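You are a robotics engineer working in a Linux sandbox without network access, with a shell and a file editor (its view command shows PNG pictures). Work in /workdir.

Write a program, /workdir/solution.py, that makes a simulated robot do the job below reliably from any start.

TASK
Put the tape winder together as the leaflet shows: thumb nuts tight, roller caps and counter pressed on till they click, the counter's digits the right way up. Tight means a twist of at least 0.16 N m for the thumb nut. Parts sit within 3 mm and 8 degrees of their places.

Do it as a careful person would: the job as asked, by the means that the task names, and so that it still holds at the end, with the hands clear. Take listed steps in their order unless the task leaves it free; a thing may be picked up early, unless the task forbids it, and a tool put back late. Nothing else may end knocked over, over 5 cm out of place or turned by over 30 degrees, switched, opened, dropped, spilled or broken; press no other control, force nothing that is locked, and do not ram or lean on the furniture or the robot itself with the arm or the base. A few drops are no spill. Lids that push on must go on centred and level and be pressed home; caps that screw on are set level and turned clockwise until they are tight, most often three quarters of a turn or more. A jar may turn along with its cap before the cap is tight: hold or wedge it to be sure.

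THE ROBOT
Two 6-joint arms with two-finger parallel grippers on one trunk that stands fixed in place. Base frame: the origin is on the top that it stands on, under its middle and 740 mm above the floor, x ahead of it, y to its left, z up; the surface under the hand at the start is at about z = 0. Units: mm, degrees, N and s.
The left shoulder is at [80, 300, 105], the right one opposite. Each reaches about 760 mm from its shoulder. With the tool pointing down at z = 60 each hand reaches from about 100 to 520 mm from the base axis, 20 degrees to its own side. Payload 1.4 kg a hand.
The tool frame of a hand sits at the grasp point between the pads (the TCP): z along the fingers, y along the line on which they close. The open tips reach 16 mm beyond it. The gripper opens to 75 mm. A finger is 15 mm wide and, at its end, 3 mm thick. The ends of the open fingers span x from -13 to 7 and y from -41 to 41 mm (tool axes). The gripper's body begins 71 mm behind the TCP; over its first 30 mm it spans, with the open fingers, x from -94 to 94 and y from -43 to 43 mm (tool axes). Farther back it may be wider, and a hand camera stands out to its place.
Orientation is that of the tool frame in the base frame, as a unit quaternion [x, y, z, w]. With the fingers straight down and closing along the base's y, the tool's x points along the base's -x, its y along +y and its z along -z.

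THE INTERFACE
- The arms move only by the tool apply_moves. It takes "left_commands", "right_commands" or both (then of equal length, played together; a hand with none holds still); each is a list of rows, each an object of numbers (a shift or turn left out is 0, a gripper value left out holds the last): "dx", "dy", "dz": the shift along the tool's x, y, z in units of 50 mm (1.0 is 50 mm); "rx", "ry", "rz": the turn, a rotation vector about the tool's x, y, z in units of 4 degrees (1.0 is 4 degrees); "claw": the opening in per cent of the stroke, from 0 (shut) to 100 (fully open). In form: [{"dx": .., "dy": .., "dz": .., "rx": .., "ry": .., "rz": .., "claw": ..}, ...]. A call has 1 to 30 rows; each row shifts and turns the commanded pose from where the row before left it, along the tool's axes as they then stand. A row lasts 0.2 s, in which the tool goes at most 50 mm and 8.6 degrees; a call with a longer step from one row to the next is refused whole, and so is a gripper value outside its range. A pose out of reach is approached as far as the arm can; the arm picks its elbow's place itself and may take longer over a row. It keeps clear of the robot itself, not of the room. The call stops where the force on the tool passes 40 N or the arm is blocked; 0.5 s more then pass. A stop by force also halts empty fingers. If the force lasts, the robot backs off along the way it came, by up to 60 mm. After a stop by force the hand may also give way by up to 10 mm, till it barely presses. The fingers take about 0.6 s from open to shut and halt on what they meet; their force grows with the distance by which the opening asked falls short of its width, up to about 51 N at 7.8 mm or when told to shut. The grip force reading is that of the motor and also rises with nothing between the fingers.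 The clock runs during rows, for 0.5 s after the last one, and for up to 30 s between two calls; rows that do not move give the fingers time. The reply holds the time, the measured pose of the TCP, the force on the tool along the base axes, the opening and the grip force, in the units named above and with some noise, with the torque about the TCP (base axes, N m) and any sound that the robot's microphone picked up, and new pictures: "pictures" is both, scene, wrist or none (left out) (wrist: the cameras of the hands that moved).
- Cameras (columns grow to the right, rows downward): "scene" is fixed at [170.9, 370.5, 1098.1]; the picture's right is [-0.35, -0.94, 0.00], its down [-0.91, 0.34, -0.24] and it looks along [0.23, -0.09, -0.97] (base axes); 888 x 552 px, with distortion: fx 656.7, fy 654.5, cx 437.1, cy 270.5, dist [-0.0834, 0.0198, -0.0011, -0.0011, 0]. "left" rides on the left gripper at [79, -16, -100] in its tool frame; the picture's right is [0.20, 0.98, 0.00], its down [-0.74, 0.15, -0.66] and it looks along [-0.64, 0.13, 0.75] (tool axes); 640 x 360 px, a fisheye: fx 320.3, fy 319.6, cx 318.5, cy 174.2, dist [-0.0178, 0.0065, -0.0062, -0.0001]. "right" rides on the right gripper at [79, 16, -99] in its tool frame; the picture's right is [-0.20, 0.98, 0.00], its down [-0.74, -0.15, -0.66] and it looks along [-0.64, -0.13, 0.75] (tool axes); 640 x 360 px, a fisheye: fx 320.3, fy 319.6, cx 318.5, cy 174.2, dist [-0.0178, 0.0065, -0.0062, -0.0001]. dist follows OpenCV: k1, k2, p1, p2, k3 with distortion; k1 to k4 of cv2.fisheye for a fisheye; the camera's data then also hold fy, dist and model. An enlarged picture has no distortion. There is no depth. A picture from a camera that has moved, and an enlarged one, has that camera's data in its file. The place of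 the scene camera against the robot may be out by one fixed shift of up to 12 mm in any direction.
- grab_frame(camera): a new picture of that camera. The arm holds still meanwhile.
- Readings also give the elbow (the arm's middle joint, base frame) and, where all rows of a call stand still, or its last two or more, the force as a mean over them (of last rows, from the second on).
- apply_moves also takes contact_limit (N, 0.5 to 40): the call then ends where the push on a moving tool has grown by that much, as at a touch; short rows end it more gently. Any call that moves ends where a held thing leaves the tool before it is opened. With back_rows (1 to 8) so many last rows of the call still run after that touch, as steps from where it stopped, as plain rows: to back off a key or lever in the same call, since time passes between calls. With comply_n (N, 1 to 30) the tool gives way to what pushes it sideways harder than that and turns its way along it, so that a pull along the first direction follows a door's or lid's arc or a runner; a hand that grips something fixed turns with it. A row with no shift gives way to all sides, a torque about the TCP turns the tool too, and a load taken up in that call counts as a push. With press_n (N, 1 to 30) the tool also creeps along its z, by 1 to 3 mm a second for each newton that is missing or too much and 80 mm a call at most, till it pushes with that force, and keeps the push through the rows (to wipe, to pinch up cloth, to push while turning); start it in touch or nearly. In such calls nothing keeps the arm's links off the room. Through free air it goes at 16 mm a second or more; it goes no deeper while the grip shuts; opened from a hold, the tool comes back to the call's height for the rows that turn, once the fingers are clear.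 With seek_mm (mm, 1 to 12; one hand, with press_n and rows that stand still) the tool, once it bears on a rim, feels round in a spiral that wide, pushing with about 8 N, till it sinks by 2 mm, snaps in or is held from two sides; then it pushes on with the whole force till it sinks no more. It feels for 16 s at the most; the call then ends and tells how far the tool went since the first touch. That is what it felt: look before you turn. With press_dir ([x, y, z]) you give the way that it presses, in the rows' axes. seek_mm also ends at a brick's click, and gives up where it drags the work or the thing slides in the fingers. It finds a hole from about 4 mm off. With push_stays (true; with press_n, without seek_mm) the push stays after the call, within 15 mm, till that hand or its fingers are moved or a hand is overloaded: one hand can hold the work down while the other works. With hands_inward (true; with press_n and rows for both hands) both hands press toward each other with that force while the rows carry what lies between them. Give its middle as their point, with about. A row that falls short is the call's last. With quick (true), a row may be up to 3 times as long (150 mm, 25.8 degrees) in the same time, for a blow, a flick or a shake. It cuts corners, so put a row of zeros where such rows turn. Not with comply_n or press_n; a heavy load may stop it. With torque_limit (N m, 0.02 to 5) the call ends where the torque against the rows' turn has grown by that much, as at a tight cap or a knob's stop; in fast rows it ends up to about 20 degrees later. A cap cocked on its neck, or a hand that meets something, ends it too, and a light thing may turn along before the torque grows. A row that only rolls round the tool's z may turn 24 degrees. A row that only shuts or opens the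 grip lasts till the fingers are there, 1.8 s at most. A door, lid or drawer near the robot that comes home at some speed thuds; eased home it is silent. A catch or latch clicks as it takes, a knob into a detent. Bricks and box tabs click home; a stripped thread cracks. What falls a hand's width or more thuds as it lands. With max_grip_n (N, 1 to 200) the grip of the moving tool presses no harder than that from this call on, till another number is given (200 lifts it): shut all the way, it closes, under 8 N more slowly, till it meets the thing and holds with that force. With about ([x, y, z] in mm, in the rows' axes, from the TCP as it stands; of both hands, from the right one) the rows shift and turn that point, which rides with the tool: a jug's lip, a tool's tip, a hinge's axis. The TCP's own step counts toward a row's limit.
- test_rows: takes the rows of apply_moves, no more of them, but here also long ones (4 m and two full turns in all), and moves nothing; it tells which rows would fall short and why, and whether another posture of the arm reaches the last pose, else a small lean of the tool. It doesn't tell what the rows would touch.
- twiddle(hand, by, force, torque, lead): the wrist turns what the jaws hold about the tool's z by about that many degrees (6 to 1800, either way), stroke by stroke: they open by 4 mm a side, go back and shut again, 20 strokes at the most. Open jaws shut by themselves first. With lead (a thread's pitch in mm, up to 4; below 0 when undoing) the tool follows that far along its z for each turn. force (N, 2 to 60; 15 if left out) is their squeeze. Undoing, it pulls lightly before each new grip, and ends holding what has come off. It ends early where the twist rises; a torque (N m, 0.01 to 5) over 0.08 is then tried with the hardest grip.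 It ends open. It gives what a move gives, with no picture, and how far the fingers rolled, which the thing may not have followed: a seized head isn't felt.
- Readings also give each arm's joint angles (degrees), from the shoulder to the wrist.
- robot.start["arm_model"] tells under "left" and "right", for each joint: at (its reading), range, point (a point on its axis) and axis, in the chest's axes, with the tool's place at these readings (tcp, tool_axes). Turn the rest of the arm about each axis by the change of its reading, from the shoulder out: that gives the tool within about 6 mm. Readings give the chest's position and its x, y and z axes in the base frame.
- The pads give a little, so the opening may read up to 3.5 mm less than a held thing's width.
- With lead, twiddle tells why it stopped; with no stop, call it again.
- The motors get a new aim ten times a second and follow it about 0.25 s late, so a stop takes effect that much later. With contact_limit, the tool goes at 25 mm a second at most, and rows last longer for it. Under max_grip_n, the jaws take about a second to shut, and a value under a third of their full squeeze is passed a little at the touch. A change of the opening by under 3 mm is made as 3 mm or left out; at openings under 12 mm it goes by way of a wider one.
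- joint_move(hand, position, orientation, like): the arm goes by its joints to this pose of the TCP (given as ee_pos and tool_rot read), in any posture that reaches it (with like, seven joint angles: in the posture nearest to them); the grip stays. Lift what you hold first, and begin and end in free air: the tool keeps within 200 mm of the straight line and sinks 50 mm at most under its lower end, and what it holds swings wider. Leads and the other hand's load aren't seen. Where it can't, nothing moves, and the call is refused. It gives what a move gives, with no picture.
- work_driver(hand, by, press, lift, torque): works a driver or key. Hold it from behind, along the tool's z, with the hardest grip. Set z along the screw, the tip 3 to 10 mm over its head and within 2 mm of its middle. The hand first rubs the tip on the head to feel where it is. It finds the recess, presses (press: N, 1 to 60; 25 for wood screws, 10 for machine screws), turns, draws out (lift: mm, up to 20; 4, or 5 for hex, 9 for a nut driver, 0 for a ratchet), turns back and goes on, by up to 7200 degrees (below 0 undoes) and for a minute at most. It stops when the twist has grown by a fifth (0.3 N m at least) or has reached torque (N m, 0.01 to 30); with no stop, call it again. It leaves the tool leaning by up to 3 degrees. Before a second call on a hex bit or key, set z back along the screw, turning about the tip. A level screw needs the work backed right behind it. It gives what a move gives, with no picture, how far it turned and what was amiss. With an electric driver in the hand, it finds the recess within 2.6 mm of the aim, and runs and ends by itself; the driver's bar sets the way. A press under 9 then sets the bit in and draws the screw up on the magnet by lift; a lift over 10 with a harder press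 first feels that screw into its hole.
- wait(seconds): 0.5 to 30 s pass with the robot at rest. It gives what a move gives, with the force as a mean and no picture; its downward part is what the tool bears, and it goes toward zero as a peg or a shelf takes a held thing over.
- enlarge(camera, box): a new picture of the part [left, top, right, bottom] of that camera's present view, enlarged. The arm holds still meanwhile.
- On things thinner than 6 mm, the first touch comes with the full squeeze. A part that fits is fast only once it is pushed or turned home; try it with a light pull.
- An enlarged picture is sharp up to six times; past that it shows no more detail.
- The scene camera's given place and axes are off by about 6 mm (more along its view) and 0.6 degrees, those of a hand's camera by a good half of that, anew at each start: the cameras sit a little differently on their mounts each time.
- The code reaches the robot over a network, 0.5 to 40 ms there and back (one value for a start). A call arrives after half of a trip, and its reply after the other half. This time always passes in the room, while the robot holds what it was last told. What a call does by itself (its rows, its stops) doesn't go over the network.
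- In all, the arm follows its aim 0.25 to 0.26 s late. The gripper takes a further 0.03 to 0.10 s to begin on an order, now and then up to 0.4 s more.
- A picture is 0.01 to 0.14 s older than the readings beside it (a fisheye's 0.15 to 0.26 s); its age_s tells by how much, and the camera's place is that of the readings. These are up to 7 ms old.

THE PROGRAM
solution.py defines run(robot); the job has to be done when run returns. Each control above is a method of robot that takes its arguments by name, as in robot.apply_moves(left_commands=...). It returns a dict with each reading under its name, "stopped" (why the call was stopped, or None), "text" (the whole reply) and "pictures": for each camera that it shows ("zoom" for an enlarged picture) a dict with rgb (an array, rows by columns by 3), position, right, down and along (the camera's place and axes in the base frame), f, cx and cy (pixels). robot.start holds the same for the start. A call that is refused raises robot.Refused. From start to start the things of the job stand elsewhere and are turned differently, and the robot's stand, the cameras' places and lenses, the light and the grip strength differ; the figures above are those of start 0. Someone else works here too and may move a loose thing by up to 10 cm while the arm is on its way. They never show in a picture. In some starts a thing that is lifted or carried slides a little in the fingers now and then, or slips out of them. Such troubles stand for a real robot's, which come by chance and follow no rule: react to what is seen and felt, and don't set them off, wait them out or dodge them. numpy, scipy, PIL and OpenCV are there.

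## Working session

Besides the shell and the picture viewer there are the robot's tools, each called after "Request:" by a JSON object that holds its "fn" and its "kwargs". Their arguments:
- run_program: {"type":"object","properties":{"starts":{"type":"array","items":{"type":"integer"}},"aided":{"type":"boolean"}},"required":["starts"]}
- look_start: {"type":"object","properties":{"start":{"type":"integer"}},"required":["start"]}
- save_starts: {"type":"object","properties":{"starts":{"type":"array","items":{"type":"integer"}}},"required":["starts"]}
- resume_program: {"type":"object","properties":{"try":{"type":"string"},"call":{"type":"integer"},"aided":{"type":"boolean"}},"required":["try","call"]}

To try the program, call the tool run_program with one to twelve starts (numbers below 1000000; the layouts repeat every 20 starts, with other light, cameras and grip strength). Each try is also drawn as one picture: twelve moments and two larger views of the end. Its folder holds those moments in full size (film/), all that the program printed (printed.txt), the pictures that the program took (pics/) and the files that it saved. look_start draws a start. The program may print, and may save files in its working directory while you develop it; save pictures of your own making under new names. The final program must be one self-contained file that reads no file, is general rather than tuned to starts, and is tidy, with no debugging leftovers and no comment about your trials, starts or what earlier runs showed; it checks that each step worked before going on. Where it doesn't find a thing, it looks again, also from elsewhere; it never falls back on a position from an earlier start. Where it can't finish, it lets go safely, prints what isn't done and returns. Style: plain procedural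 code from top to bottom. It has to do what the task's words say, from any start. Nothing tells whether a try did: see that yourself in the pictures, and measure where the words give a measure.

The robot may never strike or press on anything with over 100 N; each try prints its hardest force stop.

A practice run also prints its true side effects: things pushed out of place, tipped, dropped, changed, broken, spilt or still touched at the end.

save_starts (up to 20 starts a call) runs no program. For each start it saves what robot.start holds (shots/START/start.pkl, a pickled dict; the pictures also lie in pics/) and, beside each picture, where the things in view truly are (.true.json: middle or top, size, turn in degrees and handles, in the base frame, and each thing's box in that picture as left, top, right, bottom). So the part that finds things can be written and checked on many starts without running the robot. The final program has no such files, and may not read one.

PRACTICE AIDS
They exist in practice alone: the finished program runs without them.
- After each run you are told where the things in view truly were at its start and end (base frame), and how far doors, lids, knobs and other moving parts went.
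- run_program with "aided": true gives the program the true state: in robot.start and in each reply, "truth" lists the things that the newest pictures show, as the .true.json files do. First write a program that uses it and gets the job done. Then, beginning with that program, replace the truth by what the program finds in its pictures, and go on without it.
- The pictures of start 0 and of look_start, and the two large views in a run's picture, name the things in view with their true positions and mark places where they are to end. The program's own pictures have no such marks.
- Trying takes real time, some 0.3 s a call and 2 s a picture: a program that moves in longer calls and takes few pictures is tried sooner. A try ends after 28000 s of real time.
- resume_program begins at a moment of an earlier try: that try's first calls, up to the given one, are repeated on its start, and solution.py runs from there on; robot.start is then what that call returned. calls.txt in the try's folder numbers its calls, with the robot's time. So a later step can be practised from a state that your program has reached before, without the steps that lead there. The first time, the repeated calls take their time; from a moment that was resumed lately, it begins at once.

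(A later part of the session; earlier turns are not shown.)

```bash
cd /workdir && sed -n 1,52p src/p2.py; cat src/p3.py src/p4.py
```

```text
# ---------------------------------------------------------------- moving

FRICTION = np.array([0.3, 0.6, 0.45, 0.55, 0.45, 0.4])
SAG = np.array([0, 0, 0.27, 0, 0, 0])
BACKLASH = np.array([0.17, 0.09, 0.02, 0.02, 0.07, 0.05])
STIFFNESS = np.array([1.4, 1.4, 1.4, 0.175, 0.175, 0.175])
RUN_UP = np.array([0.6, 0.6, 0, 1.1, 0, 0])
ROW_UNITS = np.repeat([50, 4], 3)
ROW_GRAIN = np.repeat([0.1, 0.02], 3)
DETOURS = sorted(((inward, tilt) for inward in range(-150, 300, 10) for tilt in range(0, 57, 4)),
                 key=lambda detour: abs(detour[0]) + 6 * detour[1])
HAND_SOLIDS = [solid(CAMERA_CORNERS), solid(BODY_CORNERS), box(40, -16, 40, 12, -130, -105)]


def take_in(reply):
    """Keeps a reply's readings, less the backlash that the motors have taken up."""
    q = np.delete(reply['left_joint angles'], 2)
    finer = forward(q)
    finer[:3, 3] = reply['left_ee_pos']
    if q[2] > 35:
        q = inverse(finer)
    S.q = q if S.aim is None else q - BACKLASH * np.clip((S.aim - q) / FRICTION, -1, 1)
    S.tool = true_pose(S.q)
    S.gap = reply['left_finger_gap']
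    S.clicked |= 'snap' in reply['text']
    S.reply = reply


def row_towards(T):
    """The row that takes the commanded pose to T, in the finest steps that the robot takes."""
    x = np.round(untwist(inv(S.command) @ T) / ROW_GRAIN) * ROW_GRAIN
    S.command = S.command @ twist(x)
    return dict(zip(('dx', 'dy', 'dz', 'rx', 'ry', 'rz'), (x / ROW_UNITS).tolist()))


def command(aims, step=25, **options):
    """Leads the commanded joint angles through the aims, in rows of at most step mm."""
    rows = []
    for aim in aims:
        length = max(np.linalg.norm((forward(aim) - forward(S.aim))[:3, 3]), 3 * np.abs(aim - S.aim).sum())
        rows += [row_towards(forward(q)) for q in np.linspace(S.aim, aim, int(length / step) + 2)[1:]]
        S.aim = aim
    for first in range(0, len(rows), 30):
        take_in(S.robot.apply_moves(left_commands=rows[first:first + 30], **options))
        if S.reply['stopped']:
            S.aim, S.command = S.q, forward(S.q)
            raise Stop(S.reply['stopped'])
        if 'out of reach' in S.reply['text']:
            S.aim = S.q
            anchor()
            raise Trouble('the arm fell short')

# ---------------------------------------------------------------- finding the camera, the base and the arm's errors

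def park_right_arm():
    """Draws the idle right hand back from the work."""
    position = np.array(S.reply['right_ee_pos'])
    axes = Rotation.from_quat(S.reply['right_tool_rot']).as_matrix()
    way = np.array([210, -330, max(position[2], 150)]) - position
    count = int(np.linalg.norm(way) / 25) + 1
    row = dict(zip(('dx', 'dy', 'dz'), (axes.T @ way / count / 50).tolist()))
    take_in(S.robot.apply_moves(right_commands=[row] * count))


def calibrate_camera():
    """Finds how the camera sits on the hand from pictures of the fingers."""
    pictures = []
    for gap in (9, 41, 75):
        set_claw(gap)
        pictures.append(place_camera(box_picture(190, 80, 450, 280), np.eye(4)))

    def edges_of(picture, T):
        edges = np.vstack(picture.fingers.edges)
        return edges[in_frame(picture, project(picture, apply(T, edges[:, :3])))]

    T, share = fit_edges(pictures, edges_of, np.eye(4), (3, 3, 3, 0.35, 0.35, 0.35),
                         (45, 35, 25, 16, 10, 6, 4, 3, 2), np.eye(4))
    note('fingers', untwist(T), share)
    if share > 0.6:
        S.mount = inv(T) @ S.mount
    return share > 0.6


def best_rectangle(points, votes, half_x, half_y):
    """The pose at which a rectangle covers the most votes in a view from above, and their mean there."""
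    cells = np.array([(x, y, 0) for x in range(2 - half_x, half_x, 4) for y in range(2 - half_y, half_y, 4)])
    scores = np.array([correlate(votes, apply(turn(2, yaw), cells), 1, 4) for yaw in range(0, 180, 3)])
    yaw, row, column = np.unravel_index(scores.argmax(), scores.shape)
    return shift(*points[row, column, :2], 0) @ turn(2, 3 * yaw), scores.max()


def guess_base(picture):
    """Rough poses of the base from the green of its plate, both ways round."""
    points, colours, seen = view_from_above(picture, middle_of_view(picture), 380, 13, 4)
    logs = np.log((colours + 8) / (np.percentile(colours[seen], 70, axis=0) + 8))
    green = seen & (logs[..., 1] - logs[..., 0] > 0.17) & (logs[..., 1] - logs[..., 2] > 0.02)
    T, score = best_rectangle(points, green - 0.4 * (seen & ~green & (logs.mean(-1) > -0.8)), 135, 80)
    return [T, T @ turn(2, 180)] if score > 0.15 else []


def place_base(T):
    S.base.pose = T
    for thing in S.things:
        if thing.seat is not None:
            thing.pose = T @ thing.seat


def find_base(picture):
    """The base's pose in a picture, wherever it has got to, or None."""
    before, fits = S.base.pose, []
    for guess in guess_base(picture) + [before] * bool(S.things):
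        place_base(guess)
        T, _ = fit_thing(picture, S.base, guess, (30, 30, 30, 6, 6, 6), 20)
        place_base(T)
        fits.append(fit_thing(picture, S.base, T, (30, 30, 30, 6, 6, 6), 8))
    note('base guesses', [share for _, share in fits])
    place_base(before)
    T, share = max(fits, key=lambda fit: fit[1], default=(None, 0))
    return T if share > 0.55 else None


def search_base():
    """Looks round for the base and returns the picture that shows it."""
    for angle, distance, z, tilt in ((0, 250, 200, 20), (-15, 210, 190, 16), (15, 320, 220, 25), (-40, 250, 200, 20),
                                     (40, 250, 200, 20), (0, 370, 220, 28)):
        travel(hand_pose(polar(angle, distance, z), angle, tilt))
        picture = wide_picture()
        T = find_base(picture)
        if T is not None:
            place_base(T)
            return picture
    raise Trouble('the winder base was not found')


def fit_arm(sightings):
    """Fits the joints' offsets and flex, and the base's pose, to sightings of the base from several postures. The
    readings' origin follows from the tool's place having been read rightly at the start."""
    first = true_pose(sightings[0][0]) @ sightings[0][1]
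    level = shift(*first[:2, 3], 0) @ turn(2, heading(first[:3, 0]))
    postures = np.array([S.first_q] + [q for q, _ in sightings])
    loads = np.array([weights(q) for q in postures])
    usual_flex = np.array([0, 0.09, 0.08, 0.6, 0.5, 0])
    spread = np.r_[1e-3, [4] * 5, 1e-3, 0.05, 0.1, 0.5, 0.7, 1e-3, 40, 40, 3, 0.02, 0.02, 10, [0.15] * 3, [0.3] * 3]

    def origin_and_tools(x):
        tools = [forward(q) for q in postures + x[:6] + (usual_flex + x[6:12]) * loads]
        return shift(*(forward(S.first_q) - tools[0])[:3, 3]), tools[1:]

    def misfit(x):
        origin, tools = origin_and_tools(x)
        to_base, mount = inv(level @ twist(x[12:18])) @ origin, twist(x[18:])
        return np.concatenate([untwist(to_base @ tool @ mount @ seen) / (0.5, 0.5, 0.4, 0.1, 0.1, 0.15)
                               for tool, (_, seen) in zip(tools, sightings)])

    x = spread * least_squares(lambda x: np.r_[misfit(x * spread), x], np.zeros(24), loss='soft_l1', f_scale=2, max_nfev=25).x
    S.offset, S.flex, S.origin = x[:6], usual_flex + x[6:12], origin_and_tools(x)[0]
    S.base.pose, S.tool = level @ twist(x[12:18]), true_pose(S.q)
    note('arm', len(sightings), x[:12], S.origin[:3, 3], 'rms', misfit(x).reshape(-1, 6).std(0)) if len(sightings) > 10 else 0
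    return twist(x[18:])


def pose_looking_at(point, yaw, tilt, distance):
    """The tool's pose from which the camera sees the point at a distance, well clear of the fingers."""
    T = hand_pose((0, 0, 0), yaw, tilt)
    return shift(*(point - apply(T @ S.mount, distance * np.array([0, -0.42, 0.91])))) @ T


def calibrate_arm():
    """Looks at the base from many postures to learn how far the joint readings are from the truth."""
    loose = (10, 10, 10, 3, 3, 3)
    picture = search_base()
    sightings = [(picture.q, inv(picture.tool) @ S.base.pose)]
    fit_arm(sightings)
    for x, yaw, tilt, distance in ((0, 0, 20, 260), (40, -35, 15, 240), (-40, -45, 32, 250), (-50, 0, 40, 230),
                                   (-40, 40, 30, 230), (30, 45, 18, 230), (70, 10, 5, 200), (60, -60, 20, 210),
                                   (-60, -15, 20, 200), (0, 15, 35, 280)):
        point = apply(S.base.pose, (x, 0, 20))
        T = pose_looking_at(point, bearing(point) + yaw, tilt, distance)
        travel(true_pose(raised(T, 125)))
        picture = wide_picture()
        T = swing_onto_edges(picture, S.base, S.base.pose, 6 if len(sightings) < 5 else 2)
        T, share = fit_thing(picture, S.base, T, loose, 7)
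        if share > 0.55:
            sightings.append((picture.q, inv(picture.tool) @ T))
            mount = fit_arm(sightings)
    if len(sightings) < 6:
        raise Trouble('the base was not seen well enough to guide the arm')
    S.mount = mount @ S.mount
    note(len(sightings), 'base', untwist(S.base.pose))
    S.things.append(S.base)
    plate = apply(T, [(x, y, PLATE_HEIGHT) for x in range(-120, 121, 10) for y in range(-70, 71, 10)])
    pixels = project(picture, plate)
    S.balance = PLATE_COLOUR / np.median(sample(picture.image, pixels[in_frame(picture, pixels)]), axis=0)


def begin(robot):
    vars(S).clear()
    S.robot, S.held, S.started, S.things, S.trays, S.clicked = robot, None, None, [], {}, False
    S.origin, S.offset, S.flex = np.eye(4), np.zeros(6), np.zeros(6)
    S.aim, S.bias, S.balance = None, np.zeros(6), np.ones(3)
    S.base = SimpleNamespace(name='winder base', form=BASE, reach=157, pose=np.eye(4), seat=None)
    take_in(robot.start)
    S.first_q, S.aim, S.command = S.q, S.q, forward(S.q)
    camera = robot.start['pictures']['left']
    seat = shift(*camera['position'])
    seat[:3, :3] = Rotation.from_matrix(np.c_[camera['right'], camera['down'], camera['along']]).as_matrix()
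    S.mount = inv(S.tool) @ seat
    S.lens = as_picture(camera)
    park_right_arm()
    travel(true_pose(raised(hand_pose(S.tool[:3, 3], bearing(S.tool[:3, 3]), 20), 200)))
    for angle in (25, 50, -20, 0):
        travel(hand_pose(polar(angle, 250, 200), angle, 20))
        if calibrate_camera():
            return
    raise Trouble('the fingers were not seen clearly')


# ---------------------------------------------------------------- finding the parts

def new_part(name, pose, share):
    return SimpleNamespace(name=name, pose=pose, seat=None, share=share, **vars(KINDS[name]))


def colour_misfit(picture, part, T):
    """How unlike its kind a part at T is in colour."""
    points = apply(T, part.patch)
    pixels = project(picture, points)
    seen = in_frame(picture, pixels) & unhidden(picture, points, part)
    return np.median(colour_gap(sample(picture.image, pixels[seen]), part.colour)) if seen.mean() > 0.3 else 9


def middle(part):
    return apply(part.pose, (0, 0, part.height / 2))


def lowest(form, T):
    return apply(T, outer_points(form))[:, 2].min()


def resting_poses(name, angle, floors):
    """The ways in which a kind of part can rest on floors, leaning by an angle."""
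    sort, square = KINDS[name], name == 'counter'
    turns = [turn(2, way) @ turn(1, angle) @ turn(2, spin)
             for way in range(0, 360, 12 if square or 45 <= angle <= 90 else 40 if angle % 180 else 360)
             for spin in range(0, 360, 90 if square and angle % 180 else 360)]
    return [shift(0, 0, floor - lowest(sort.form, T)) @ T for T in turns for floor in floors]


def along_sight(picture, points, z):
    """Where the lines of sight through the points pass a height."""
    rays = points - picture.eye
    return picture.eye + rays * (z - picture.eye[2]) / rays[..., 2:]


def sighted_at(picture, point, sort, T):
    """A pose moved sideways till the middle of the part's upper side is in line with a point."""
    centre = apply(T, (0, 0, sort.patch[0, 2]))
    return shift(*along_sight(picture, point, centre[2]) - centre) @ T


def guess_parts(picture, name, poses):
    """Parts of a kind at rough poses, the likeliest first. Tile by tile of the view from above, the picture is
    compared with the colour and the edges that each of the given poses would show there."""
    sort, guesses = KINDS[name], []
    level, step = TRAY_FLOOR + sort.patch[0, 2], 1.25 if sort.reach < 40 else 2
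    for tile in middle_of_view(picture) + [(x, y, level) for x in range(-240, 241, 120) for y in range(-240, 241, 120)]:
        points, colours, seen = view_from_above(picture, tile, 70 + 1.5 * sort.reach, level, step)
        seen[seen] = past_fingers(picture, points[seen], 3)
        inner = seen & (np.abs(points - tile).max(-1) < 61)
        alike = seen & (colour_gap(colours, sort.colour) < 1.3)
        directions = edge_directions(colours, 0.9) * seen[..., None]
        for pose in poses if (inner & alike).sum() > 20 else []:
            T = sighted_at(picture, tile, sort, pose)
            eye = apply(inv(T), picture.eye)
            edges = outline(sort.form, eye)
            edges = edges[~hidden(edges[:, :3], eye, sort.form.solids, -0.3)]
            spots, ends, patch = (along_sight(picture, apply(T, p), level) - tile
                                  for p in (edges[:, :3], edges[:, :3] + 0.1 * edges[:, 3:], sort.patch))
            along = doubled(*((ends - spots) / np.linalg.norm(ends - spots + 1e-9, axis=1, keepdims=True)).T[:2])
            score = sum(correlate(directions[..., k], spots, along[:, k], step) for k in (0, 1))
            score *= correlate(alike, patch, 1, step) > 0.55
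            peaks = inner & (score > 0.2) & (score == cv2.dilate(score, np.ones((15, 15))))
            guesses += [(value, point, pose) for value, point in zip(score[peaks], points[peaks])]
    guesses.sort(key=lambda guess: -guess[0])
    parts = [new_part(name, sighted_at(picture, point, sort, pose), value) for value, point, pose in guesses[:200]]
    return [part for part in parts if is_new(part)]


def fit_loose(picture, part, leeway, tipping, slack):
    """Fits a loose part whose height and lean are known so well. A crank is also tried with its knob turned to the
    darkest place."""
    spread = (max(leeway, 5), max(leeway, 5), leeway, tipping, tipping, 6 if part.keyed else 0.01)
    fits = [fit_thing(picture, part, part.pose if tipping > 1 else upright(part.pose), spread, slack)]
    if part.name == 'crank flange':
        knob = post(*KNOB, 0, 4, 16)[:, :3]
        T = min((fits[0][0] @ turn(2, yaw) for yaw in range(0, 360, 2)),
                key=lambda T: sample(picture.image, project(picture, apply(T, knob))).mean())
        fits += [fit_thing(picture, part, T @ turn(2, yaw), spread, 2) for yaw in (0, -8, 8)]
    return max(fits, key=lambda fit: fit[1])


def over_plate(T):
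    return (np.abs(apply(inv(S.base.pose), T[:3, 3])[:2]) < (135, 80)).all()


def over_leaflet(T):
    x, y, _ = apply(inv(S.base.pose), T[:3, 3])
    return abs(x) < 300 and y > 215


def spot_parts(picture, name):
    """The upright parts of a kind that a picture shows on the trays, each with the share of its edges that are seen."""
    tried = []
    for part in guess_parts(picture, name, resting_poses(name, 0, [TRAY_FLOOR])):
        if len(tried) < 8 and all(apart(part.pose, other.pose) > part.reach for other in tried if other.share > 0.8):
            part.pose, part.share = fit_loose(picture, part, 2, 0.2, 2.5)
            tried.append(part)
    return [part for part in tried if part.share > 0.55 and colour_misfit(picture, part, part.pose) < 1.2]


def examine(guesses):
    """Takes a close picture of a place, fits the best guesses for each way of resting there, and returns the one
    that explains most of the picture's edges, or None."""
    picture = close_picture(apply(guesses[0].pose, outer_points(guesses[0].form)), 25)
    tried, fits = [], []
    for part in guesses:
        alike = [T for T in tried if abs(lean(T) - lean(part.pose)) < 1]
        if len(alike) < (8 if part.keyed else 4) and all(angle_between(T, part.pose) > 20 or apart(T, part.pose) > 6
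                                                        for T in alike):
            tried.append(part.pose)
            part.pose, part.share = fit_loose(picture, part, 15, 6, 3.5)
            note('   stray?', part.name, middle(part), 'lean', lean(tried[-1]), lean(part.pose), part.share, len(visible_edges(picture, part, part.pose)), colour_misfit(picture, part, part.pose))
            if part.share > 0.55 and colour_misfit(picture, part, part.pose) < 1.5 and is_new(part):
                fits.append(part)
    return max(fits, default=None, key=lambda part: (part.share - 0.45 + 0.05 * (lean(part.pose) < 4)) *
               len(visible_edges(picture, part, part.pose))**0.5)


def spot_stray(picture, name):
    """A part of a kind that is not known yet, however it lies, or None."""
    sort, found = KINDS[name], []
    floors = (3, 22, 45) if sort.reach > 27 else (7,) if name == 'counter' else (7, 40)
    guesses = sorted((part for angle in (0, *sort.leans)
                      for part in guess_parts(picture, name, resting_poses(name, angle, floors))), key=lambda part: -part.share)
    for _ in range(3):
        if guesses and not any(part and part.share > 0.75 for part in found):
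            spots = along_sight(picture, np.array([middle(part) for part in guesses]), 10)
            here = np.linalg.norm(spots - spots[0], axis=1) < sort.reach
            found.append(examine([part for part, near in zip(guesses, here) if near]))
            guesses = [part for part, near in zip(guesses, here) if not near]
    return max(filter(None, found), default=None, key=lambda part: part.share)


def is_new(part):
    """Whether a part is none of the known ones, nor a drawing on the leaflet."""
    if over_leaflet(part.pose) or middle(part)[2] < -5:
        return False
    return all(np.linalg.norm(middle(part) - middle(other)) > 0.6 * part.reach for other in S.things[1:])


def look_towards(point, distance=290):
    """Brings the camera over a point, or as near to that as the arm can, and takes a wide picture."""
    least = np.interp(radius(point), (300, 700), (14, 33))
    poses = [pose_looking_at(point, bearing(point), tilt, distance) for tilt in np.arange(least, max(least, 26) + 1, 3)]
    travel(true_pose(raised(next((T for T in poses if readings_for(T) is not None), poses[0]), 130)))
    return wide_picture()


def known(name):
    return [thing for thing in S.things if thing.name == name]


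def forget(part):
    S.things = [thing for thing in S.things if thing is not part]


def tray_views():
    return apply(S.base.pose, [(-285, 40, 0), (285, 20, 0), (-285, 120, 0), (285, 110, 0)])


def find_tray(picture, side):
    """Updates the pose of the left or right tray from its colour."""
    points, colours, seen = view_from_above(picture, middle_of_view(picture), 300, 8, 4)
    seen[seen] = unhidden(picture, points[seen])
    votes = seen * (1.5 * (colour_gap(colours, TRAY_COLOURS[side]) < (0.9, 0.6)[side]) - 0.5)
    T, score = best_rectangle(points, votes, 122, 122)
    note('tray', untwist(T), score)
    if score > 0.3 or side not in S.trays:
        S.trays[side] = T


def off_rims(points):
    """How far points lie beside the trays' rims."""
    return np.min([np.abs(np.abs(apply(inv(T), points)[..., :2]).max(-1) - 119) - 5 for T in S.trays.values()], axis=0)


def survey():
    """Looks for the parts on both sides of the base, and keeps the best seen where there seem to be too many."""
    for number, point in enumerate(tray_views()):
        picture = look_towards(point)
        found = [part for name in KINDS for part in spot_parts(picture, name)]
        for part in sorted(found, key=lambda part: -part.share - part.reach / 200):
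            if all(apart(part.pose, other.pose) > 0.8 * (part.reach + other.reach) for other in S.things[1:]):
                S.things.append(part)
                note('found', part.name, part.pose[:3, 3], heading(part.pose[:3, 0]), part.share)
                if len(known(part.name)) > sum(job.name == part.name for job in JOBS):
                    forget(min(known(part.name), key=lambda other: other.share))
        if number < 2:
            find_tray(picture, number)


def search(name, near):
    """Looks for one more part of a kind: near a point first, then on the trays and all round the base."""
    around = apply(S.base.pose, [(x, y, 0) for x, y in ((0, 0), (-130, 130), (130, 130), (200, -120), (0, -150),
                                                        (-200, -150), (420, 60), (-380, -100))])
    for point in [near] + sorted([*tray_views(), *around], key=lambda point: np.linalg.norm(point - near)):
        part = spot_stray(look_towards(np.r_[point[:2], 0]), name)
        if part:
            S.things.append(part)
            return
    raise Trouble('a ' + name + ' was not found')
```

```bash
cd /workdir && cat src/p5.py src/p7.py src/p8.py
```

```text
# ---------------------------------------------------------------- planning a grasp

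SET_DOWN_TILTS = range(-43, 42, 4)


def grasp_pose(part, yaw, tilt, side=0):
    """The tool's pose with a standing or leaning part's axis between the pads and the fingertips at the part's height
    for that, or with a fallen part's thickest place between the pads."""
    T = hand_pose((0, 0, 0), yaw, tilt, side)
    tips = apply(T, [(x, y * grip_width(part, yaw) / 2, 16) for x in (-6, 7) for y in (-1, 1)])[:, 2].min()
    if fallen(part):
        place = apply(part.pose, (0, 0, 0.6 * part.height)) - apply(T, (0, 0, 10))
        return shift(*place[:2], max(place[2], lowest(part.form, part.pose) + 2.5 - tips)) @ T
    pinch = apply(T, (0.6 + 0.15 * (tilt - 20), 0, 16))
    return part.pose @ turn(2, -heading(part.pose[:3, 0])) @ shift(-pinch[0], -pinch[1], part.grip_z - tips) @ T


def fallen(part):
    return lean(part.pose) > 33


def grip_width(part, yaw):
    """The part's width between fingers that face along yaw."""
    if part.name == 'counter':
        return 32 if abs(turn(2, yaw)[:3, 1] @ part.pose[:3, 1]) > 0.7 else 40
    return 24 if 'flange' in part.name else 2 * part.reach


def within_reach(T, spare=10):
    """Whether the arm reaches T with something to spare."""
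    outward = polar(bearing(T[:3, 3]), spare, 0) - polar(0, 0, 0)
    return all(readings_for(shift(*way) @ T) is not None for way in (outward + (0, 0, 6), -outward))


def awkwardness(T, room):
    """A cost for working at T with that much room round the hand."""
    away = abs(wrap(heading(T[:3, 1]) - 90 - bearing(T[:3, 3])))
    return away / 10 + away**2 / 1000 + 1.5 * max(0, 16 - room) if room > 4 else np.inf


def grasp_cost(part, T, yaw):
    """A cost for taking a part with the tool at T, which grows where a fingertip comes down near a tray's rim."""
    gap = min(75, grip_width(part, yaw) + 18)
    tips = apply(T, [(x, side * (gap / 2 + 2), 17) for x in (-6, 7) for side in (-1, 1)])
    near_rim = max(0, 8 - off_rims(tips).min()) * (tips[:, 2].min() < RIM_HEIGHT + 4)
    return awkwardness(T, clearance(T, gap, part)) + 3 * near_rim if within_reach(T) else np.inf


def off_upright(part, T):
    """How far a part at T is from standing; a ring may stand on either end."""
    return min(lean(T), 180 - lean(T)) if part.name in ('full roll', 'empty core', 'guide roller') else lean(T)


def plan_placing(part, grip, width, job):
    """The cost of the best way to seat a part that is held so, and its turn on the seat."""
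    options = []
    for spin in [0] if part.keyed else range(0, 360, 10):
        T = S.base.pose @ job.seat @ turn(2, spin) @ inv(grip)
        swung = [S.base.pose @ job.seat @ turn(2, spin + side * job.swing) @ inv(grip) for side in (-1, 1)]
        poses = [shift(0, 0, z) @ P for P in [T] + swung for z in (0, job.top + 10)]
        if all(within_reach(P) for P in poses):
            room = min(clearance(T, width + 12, part), clearance(shift(0, 0, job.mouth) @ T, width, part))
            options.append((awkwardness(T, room) + 3 * (not all(within_reach(P, 20) for P in poses)), spin))
    return min(options, default=(np.inf, None))


def plan_grasp(part, job, steepest):
    """The best yaw, tilt and sideways tilt to take a part for a job, or just to move it, or None."""
    yaws = bearing(part.pose[:3, 3]) + np.arange(-70, 71, 10)
    if part.name == 'counter':
        yaws = heading(part.pose[:3, 0]) + np.arange(0, 360, 90)
    options = []
    for tilt in range(10, steepest + 1, 3):
        for yaw in yaws:
            for side in (0, -5, 5, -10, 10) if part.name == 'counter' else (0,):
                cost = grasp_cost(part, grasp_pose(part, yaw, tilt, side), yaw)
                options.append((cost + 0.5 * abs(tilt - 16) + 0.7 * abs(side), yaw, tilt, side))
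    best, choice = np.inf, None
    for cost, yaw, tilt, side in sorted(options):
        if cost < best and job:
            grip = inv(grasp_pose(part, yaw, tilt)) @ part.pose
            cost += plan_placing(part, grip, grip_width(part, yaw), job)[0]
        if cost < best:
            best, choice = cost, (yaw, tilt, side)
    note('plan', part.name, choice, best)
    return choice


def plan_righting(part):
    """The best yaw, tilt and sideways tilt to take a fallen part so that the hand can turn it upright, or None."""
    yaws = bearing(part.pose[:3, 3]) + np.arange(-60, 61, 15)
    if lean(part.pose) < 160:
        yaws = heading(part.pose[:3, 2]) + np.array([0, 180])
    elif part.name == 'counter':
        yaws = heading(part.pose[:3, 0]) + np.arange(0, 360, 90)
    options = []
    for yaw in yaws:
        for tilt in range(-40, 46, 5):
            for side in range(-30, 31, 10):
                T = grasp_pose(part, yaw, tilt, side)
                cost = grasp_cost(part, T, yaw)
                if cost < np.inf:
                    left = min(off_upright(part, hand_pose((0, 0, 0), 0, turned_to) @ inv(T) @ part.pose)
                               for turned_to in SET_DOWN_TILTS)
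                    options.append((max(left, 15) + 0.3 * cost + abs(side) + 5 * (tilt < 0), yaw, tilt, side))
    note('righting', part.name, min(options, default=None))
    return min(options)[1:] if options else None


def plan_setting_down():
    """The tool's pose that sets the held part on the table in front of the base, as nearly upright as it can, and
    facing as it will on the base if that matters."""
    options = []
    for spot in apply(S.base.pose, [(x, y, 0) for x in (40, -20, -80, -140) for y in (-150, -175)]):
        for away in (-50, -25, 0, 25, 50):
            for tilt in SET_DOWN_TILTS:
                T = hand_pose((0, 0, 0), bearing(spot) + away, tilt)
                floor = min(lowest(S.held.form, T @ S.grip), apply(T, [(-6, 0, 17), (7, 0, 17)])[:, 2].min() - 1)
                T = shift(*spot[:2] - (T @ S.grip)[:2, 3], -floor) @ T
                askew = S.held.keyed * abs(heading((inv(S.base.pose) @ T @ S.grip)[:3, 0]))
                cost = off_upright(S.held, T @ S.grip) + 0.05 * abs(away) + 0.07 * askew + 0.02 * radius(spot)
                options.append((cost, T))
    for _, T in sorted(options, key=lambda option: option[0]):
        if within_reach(T) and clearance(T, S.width + 12) > 6 and way_clearance(shift(0, 0, 22) @ T) > 6:
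            return T
    raise Trouble('there is no place to set the ' + S.held.name + ' down')


def new_job(name, place, z, mouth, inside, play, top=0, cant=0, swing=0):
    """Where a part goes on the base. Its foot meets its guide at the height mouth, with that much play, is on the
    guide below the height inside, and has to clear the height top before. It is offered with a cant, and needs room
    for a swing to both sides. The job keeps the heights as counted from the seat."""
    return SimpleNamespace(name=name, seat=shift(*place, z), mouth=mouth - z, inside=inside - z, play=play,
                           top=max(mouth, top) - z, cant=cant, swing=swing)


JOBS = ([new_job('counter', SOCKET, 14, 21.85, 19.5, 1.1)] +
        [new_job('lower flange', place, 17.5, 67.1, 65, 1.5) for place in SPINDLES] +
        [new_job('empty core', SPINDLES[1], 20.5, 37.5, 35, 1.1, top=67, cant=8),
         new_job('full roll', SPINDLES[0], 20.5, 37.5, 35, 1.1, top=67, cant=8),
         new_job('upper flange', SPINDLES[0], 40.7, 67.1, 65, 1.5),
         new_job('crank flange', SPINDLES[1], 40.7, 67.1, 65, 1.5)] +
        [new_job('thumb nut', place, 58.3, 67.1, 66.7, 1, swing=40) for place in SPINDLES] +
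        [new_job('guide roller', place, 17.5, 51.9, 49.5, 1.1) for place in PINS] +
        [new_job('roller cap', place, 44, 51.9, 50.9, 1) for place in PINS])


# ---------------------------------------------------------------- drawing a far part nearer

def free_spots(part):
    """Nearer places to which a part can slide in a straight line without meeting a tray's rim or another thing."""
    start, ticks = part.pose[:3, 3], np.arange(-160, 161, 10)
    spots = start + [(x, y, 0) for x in ticks for y in ticks if radius(start + (x, y, 0)) < radius(start) - 12]
    ways = np.linspace(start, spots, 24)
    room = np.min([off_rims(ways), (np.abs(apply(inv(S.base.pose), ways)[..., :2]) - (135, 80)).max(-1)] +
                  [np.linalg.norm((ways - other.pose[:3, 3])[..., :2], axis=-1) - other.reach
                   for other in S.things[1:] if other is not part], axis=0) - part.reach - 5
    return spots[(room >= np.minimum(room[0] - 1, 0)).all(0) & (room[-1] > 0)]


def fingertip_pose(point, tilt, roll):
    """The tool's pose with the lowest corner of the shut fingers at a point."""
    T = hand_pose((0, 0, 0), bearing(point), tilt) @ turn(2, roll)
    tips = apply(T, [(x, y, 17) for x in (-6, 0.5, 7) for y in (-2.8, 2.8)])
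    return shift(*(point - np.r_[tips[:, :2].mean(0), tips[:, 2].min()])) @ T


def finger_place(part, tilt, roll):
    """Where a fingertip can drag a part: on the near side of a flange's disc, in a ring's hole, else on the top.
    None if that is out of reach."""
    foot = part.pose[:3, 3]
    places = [foot + (0, 0, part.height - 5 * (part.name in ('full roll', 'empty core')))]
    if 'flange' in part.name:
        places = [polar(bearing(foot), radius(foot) - inset, foot[2] + 3) for inset in range(27, 41, 2)]
    return next((place for place in places
                 if readings_for(fingertip_pose(place + (0, 0, 4), tilt, roll)) is not None), None)


def plan_drag(part):
    """The tilt and roll of the hand, and the way for the part, that bring it nearest, or None. A finger that lies
    flatter than these attitudes allow does not touch with its pad, and slides."""
    foot, options = part.pose[:3, 3], []
    find_tray(look_towards(polar(bearing(foot), radius(foot) - 50, 0)), 0)
    attitudes = [(tilt, roll) for tilt in (25, 30, 35, 40) for roll in (0, -45, -90, 90)]
    spots = free_spots(part)
    for tilt, roll in attitudes + [(42, -98), (42, 98), (44, -107), (44, 107)]:
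        start = finger_place(part, tilt, roll)
        if start is not None and clearance(fingertip_pose(start, tilt, roll), 0, part) > 5:
            awkward = 0.3 * tilt + 0.03 * abs(roll) + 2 * (radius(foot) - radius(start))
            awkward += 10 * (not within_reach(fingertip_pose(start, tilt, roll)))
            options += [(max(radius(spot), 550) + 0.15 * np.linalg.norm(spot - foot) + awkward, tilt, roll, start, spot - foot)
                        for spot in spots]
    for _, tilt, roll, start, way in sorted(options, key=lambda option: option[0]):
        if all(clearance(fingertip_pose(start + share * way, tilt, roll), 0, part) > 7 for share in (1, 0.7, 0.35)):
            return tilt, roll, way
    return None


def drag(part, tilt, roll, way):
    """Lays a fingertip on a part that is too far to grasp and slides it nearer, as long as it follows. The strokes
    are brisk, since the pad creeps on a slow one. The light core is only hooked, as a push would cock it."""
    note('drag', tilt, roll, way)
    set_claw(0)
    T = fingertip_pose(finger_place(part, tilt, roll), tilt, roll)
    travel(true_pose(raised(T, T[2, 3] + 36)))
    follow(part, 8)
    start = finger_place(part, tilt, roll)
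    if start is None:
        return
    T = fingertip_pose(start, tilt, roll)
    steer([raised(T, T[2, 3] + 12), need(shift(0, 0, 2) @ T)], step=10)
    length, force = np.linalg.norm(way), 0 if part.name == 'empty core' else 5
    steer([need(T)], push=(0, 0, -force))
    note('finger', (S.tool - T)[:3, 3], S.reply['left_contact_force'])
    for mark in np.linspace(12, length, int(length / 22) + 2):
        held, before = inv(S.tool) @ part.pose, part.pose
        goal = need(fingertip_pose(start + mark / length * way, tilt, roll))
        steer([goal], step=45, pause=False, push=force * (0.37 * way / length - (0, 0, 1)))
        note('finger', (S.tool - true_pose(goal))[:3, 3], S.reply['left_contact_force'])
        part.pose = shift(*(S.tool @ held - before)[:2, 3], 0) @ before
        if not look_at_loose(part, 8):
            part.pose = before
            break
        if np.linalg.norm(apply(inv(part.pose) @ S.tool, (0, 0, 17))[:2]) > part.reach - 3 or lean(part.pose) > 8:
            break
    relax()
    rise(35)


# ---------------------------------------------------------------- the job

def nearest_loose(name):
    return min([part for part in known(name) if part.seat is None], default=None, key=lambda part: radius(part.pose[:3, 3]))


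def find_again(part):
    forget(part)
    search(part.name, part.pose[:3, 3])


def fetch(job):
    """Takes the nearest loose part for a job. One that is too far is drawn nearer first, and one that has fallen over
    or cannot be put on as it lies is set down anew."""
    for _ in range(7):
        if not nearest_loose(job.name):
            search(job.name, S.base.pose[:3, 3])
        part = nearest_loose(job.name)
        steepest = 34 if part.reach > 27 else 46
        grasp = None if fallen(part) else plan_grasp(part, job, steepest)
        way = plan_drag(part) if not grasp and radius(part.pose[:3, 3]) > 480 and not over_plate(part.pose) else None
        if way and not (fallen(part) and plan_righting(part)):
            drag(part, *way)
            continue
        grasp = None if fallen(part) else grasp or plan_grasp(part, job, 46)
        if grasp:
            return take(part, *grasp)
        grasp = plan_righting(part) if fallen(part) else plan_grasp(part, None, 46)
        if not grasp:
            find_again(part)
            break
        take(part, *grasp)
        lift()
        look_in_hand()
        find_again(set_down())
    raise Trouble('no way was found to take the ' + job.name)


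def look_at_seat(job, part):
    """Looks for a part on its guide; if it is there, updates its pose and returns that as seen from its seat."""
    picture = look_at_base()
    seat = S.base.pose @ job.seat
    fits = []
    for height in np.arange(0, job.mouth + 3, 4):
        expected = seat @ shift(0, 0, height)
        fits.append(fit_thing(picture, part, expected, (0.7, 0.7, 3, 1.5, 1.5, 5 if part.keyed else 0.01), 2.5))
        if fits[-1][1] > 0.75:
            break
    T, share = max(fits, key=lambda fit: fit[1])
    note('on seat', part.name, untwist(inv(seat) @ T), share, colour_misfit(picture, part, T))
    if share > 0.5 and colour_misfit(picture, part, T) < 2.2:
        part.pose = T
        return inv(seat) @ T
    return None


def seated(job, part):
    T = look_at_seat(job, part)
    return T is not None and np.linalg.norm(T[:3, 3]) < 2 and angle_between(np.eye(4), T) < 6


def fit_part(job):
    """One try at a job; a part that is on its guide already is taken there."""
    if S.started:
        grasp = plan_grasp(S.started, job, 46)
        if not grasp:
            raise Trouble('there is no way to take the ' + job.name + ' again')
        take(S.started, *grasp)
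    elif not S.held:
        fetch(job)
    if not (S.started and on_guide(job)):
        S.started, S.clicked = None, False
        put_on(job)
    S.started = S.held
    {'counter': press_home, 'roller cap': press_home, 'thumb nut': screw_home}.get(job.name, slide_home)(job)
    part = let_go()
    if not seated(job, part):
        raise Trouble('the ' + job.name + ' was not seen at its place')
    part.seat = job.seat


def recover(job, keep):
    """Gets the hand clear after a trouble and finds out where the part has got to. A part that is still held well
    may be kept in the fingers."""
    part = S.held or S.started
    if S.held and not S.started:
        set_claw(0, part.squeeze)
        if holding() and keep:
            return
        if holding():
            lift()
            return find_again(set_down())
    if S.held:
        let_go()
    else:
        relax()
        rise(40)
    S.started = None
    if part and over_plate(part.pose):
        look_towards(apply(S.base.pose @ job.seat, (0, 0, 0)), 200)
        if look_at_seat(job, part) is not None:
            S.started = part
            return
    if part:
        find_again(part)


def do_job(job):
    S.started, S.clicked = None, False
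    for S.attempt in range(12):
        try:
            if S.attempt:
                recover(job, S.attempt % 2)
            fit_part(job)
            return
        except Trouble as trouble:
            note('TROUBLE', trouble)
            print('Trying again:', trouble)
    raise Trouble('the ' + job.name + ' could not be fitted')


def crank_askew(crank):
    """Looks how far the crank has turned from the way that the leaflet shows."""
    picture = look_at_base()
    T, share = fit_loose(picture, crank, 1, 0.2, 2)
    if share < 0.5:
        raise Trouble('the crank was not seen')
    angle = heading((inv(S.base.pose) @ T)[:3, 0])
    note('crank', angle, share)
    crank.seat = shift(*crank.seat[:3, 3]) @ turn(2, angle)
    place_base(S.base.pose)
    return angle


def knob_poses(crank, by, yaw, tilt):
    """The tool's poses that swing the crank's knob round by an angle, facing along yaw halfway."""
    T = hand_pose((0, 0, 0), yaw - by / 2, tilt)
    grip = inv(crank.pose) @ shift(*apply(crank.pose, (*KNOB, 8)) - apply(T, (0, 0, 16))) @ T
    return [crank.pose @ turn(2, angle) @ grip for angle in np.linspace(0, by, 6)]


def swing_crank(crank, by):
    """Leads the crank's knob round between the fingers, without squeezing it."""
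    def cost(attitude):
        return max(awkwardness(T, clearance(T, 24, crank)) if within_reach(T) else np.inf
                   for T in knob_poses(crank, by, *attitude))

    tangents = heading(crank.pose[:3, 0]) + by / 2 + np.array([0, 180, -25, 25, 155, 205, -50, 50, 130, 230])
    attitude = min(((yaw, tilt) for yaw in tangents for tilt in (12, 20, 28)), key=cost)
    note('knob', attitude, cost(attitude))
    if cost(attitude) == np.inf:
        raise Trouble('the crank cannot be reached')
    set_claw(24)
    travel(shift(0, 0, 35) @ knob_poses(crank, by, *attitude)[0])
    steer([need(shift(0, 0, 14) @ knob_poses(crank, by, *attitude)[0])], step=10)
    look_at_base()
    poses = knob_poses(crank, by, *attitude)
    steer([need(poses[0])], step=5)
    set_claw(13)
    note('knob gap', S.gap, (S.tool - poses[0])[:3, 3], S.reply['left_finger_force'])
    steer([need(T) for T in poses[1:]], step=10, pause=False)
    note('knob miss', (S.tool - poses[-1])[:3, 3], S.reply['left_contact_force'])
    set_claw(24)
    rise(40)
    crank.seat = crank.seat @ turn(2, by)
    place_base(S.base.pose)


def square_crank():
    """The crank turns freely and may have moved since it was put on: swings it back to how the leaflet shows it, each
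    further time beyond that by what the swing before fell short. Tells whether it stands so."""
    crank, aim = known('crank flange')[0], None
    for _ in range(7):
        try:
            look_towards(crank.pose[:3, 3], 210)
            angle = crank_askew(crank)
            if abs(angle) < 5:
                return True
            aim = 0 if aim is None or abs(angle) > 15 else np.clip(aim - 0.7 * angle, -12, 12)
            swing_crank(crank, np.clip(aim - angle, -50, 50))
        except Trouble as trouble:
            note('TROUBLE', trouble)
            print('Trying again:', trouble)
            set_claw(24)
            rise(40)
    return False


def withdraw():
    """Lets go of what is held and takes the hand clear."""
    try:
        if S.held and not S.started and holding():
            lift()
            set_down()
        elif S.held:
            let_go()
        travel(hand_pose(polar(10, 200, 200), 10, 20))
    except Trouble as trouble:
        print('The hand could not withdraw fully:', trouble)


def run(robot):
    left = [job.name for job in JOBS] + ['direction of the crank']
    try:
        begin(robot)
        calibrate_arm()
        survey()
        for job in JOBS:
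            note('=====', job.name, checkpoint(job.name))
            do_job(job)
            left.remove(job.name)
            if job.name == 'thumb nut' and job.name not in left:
                square_crank()
        note('=====', 'crank', checkpoint())
        if square_crank():
            left.pop()
    except (Trouble, robot.Refused) as trouble:
        print('Giving up:', trouble)
    withdraw()
    print('Not done: ' + ', '.join(left) if left else 'The tape winder is put together.')
```

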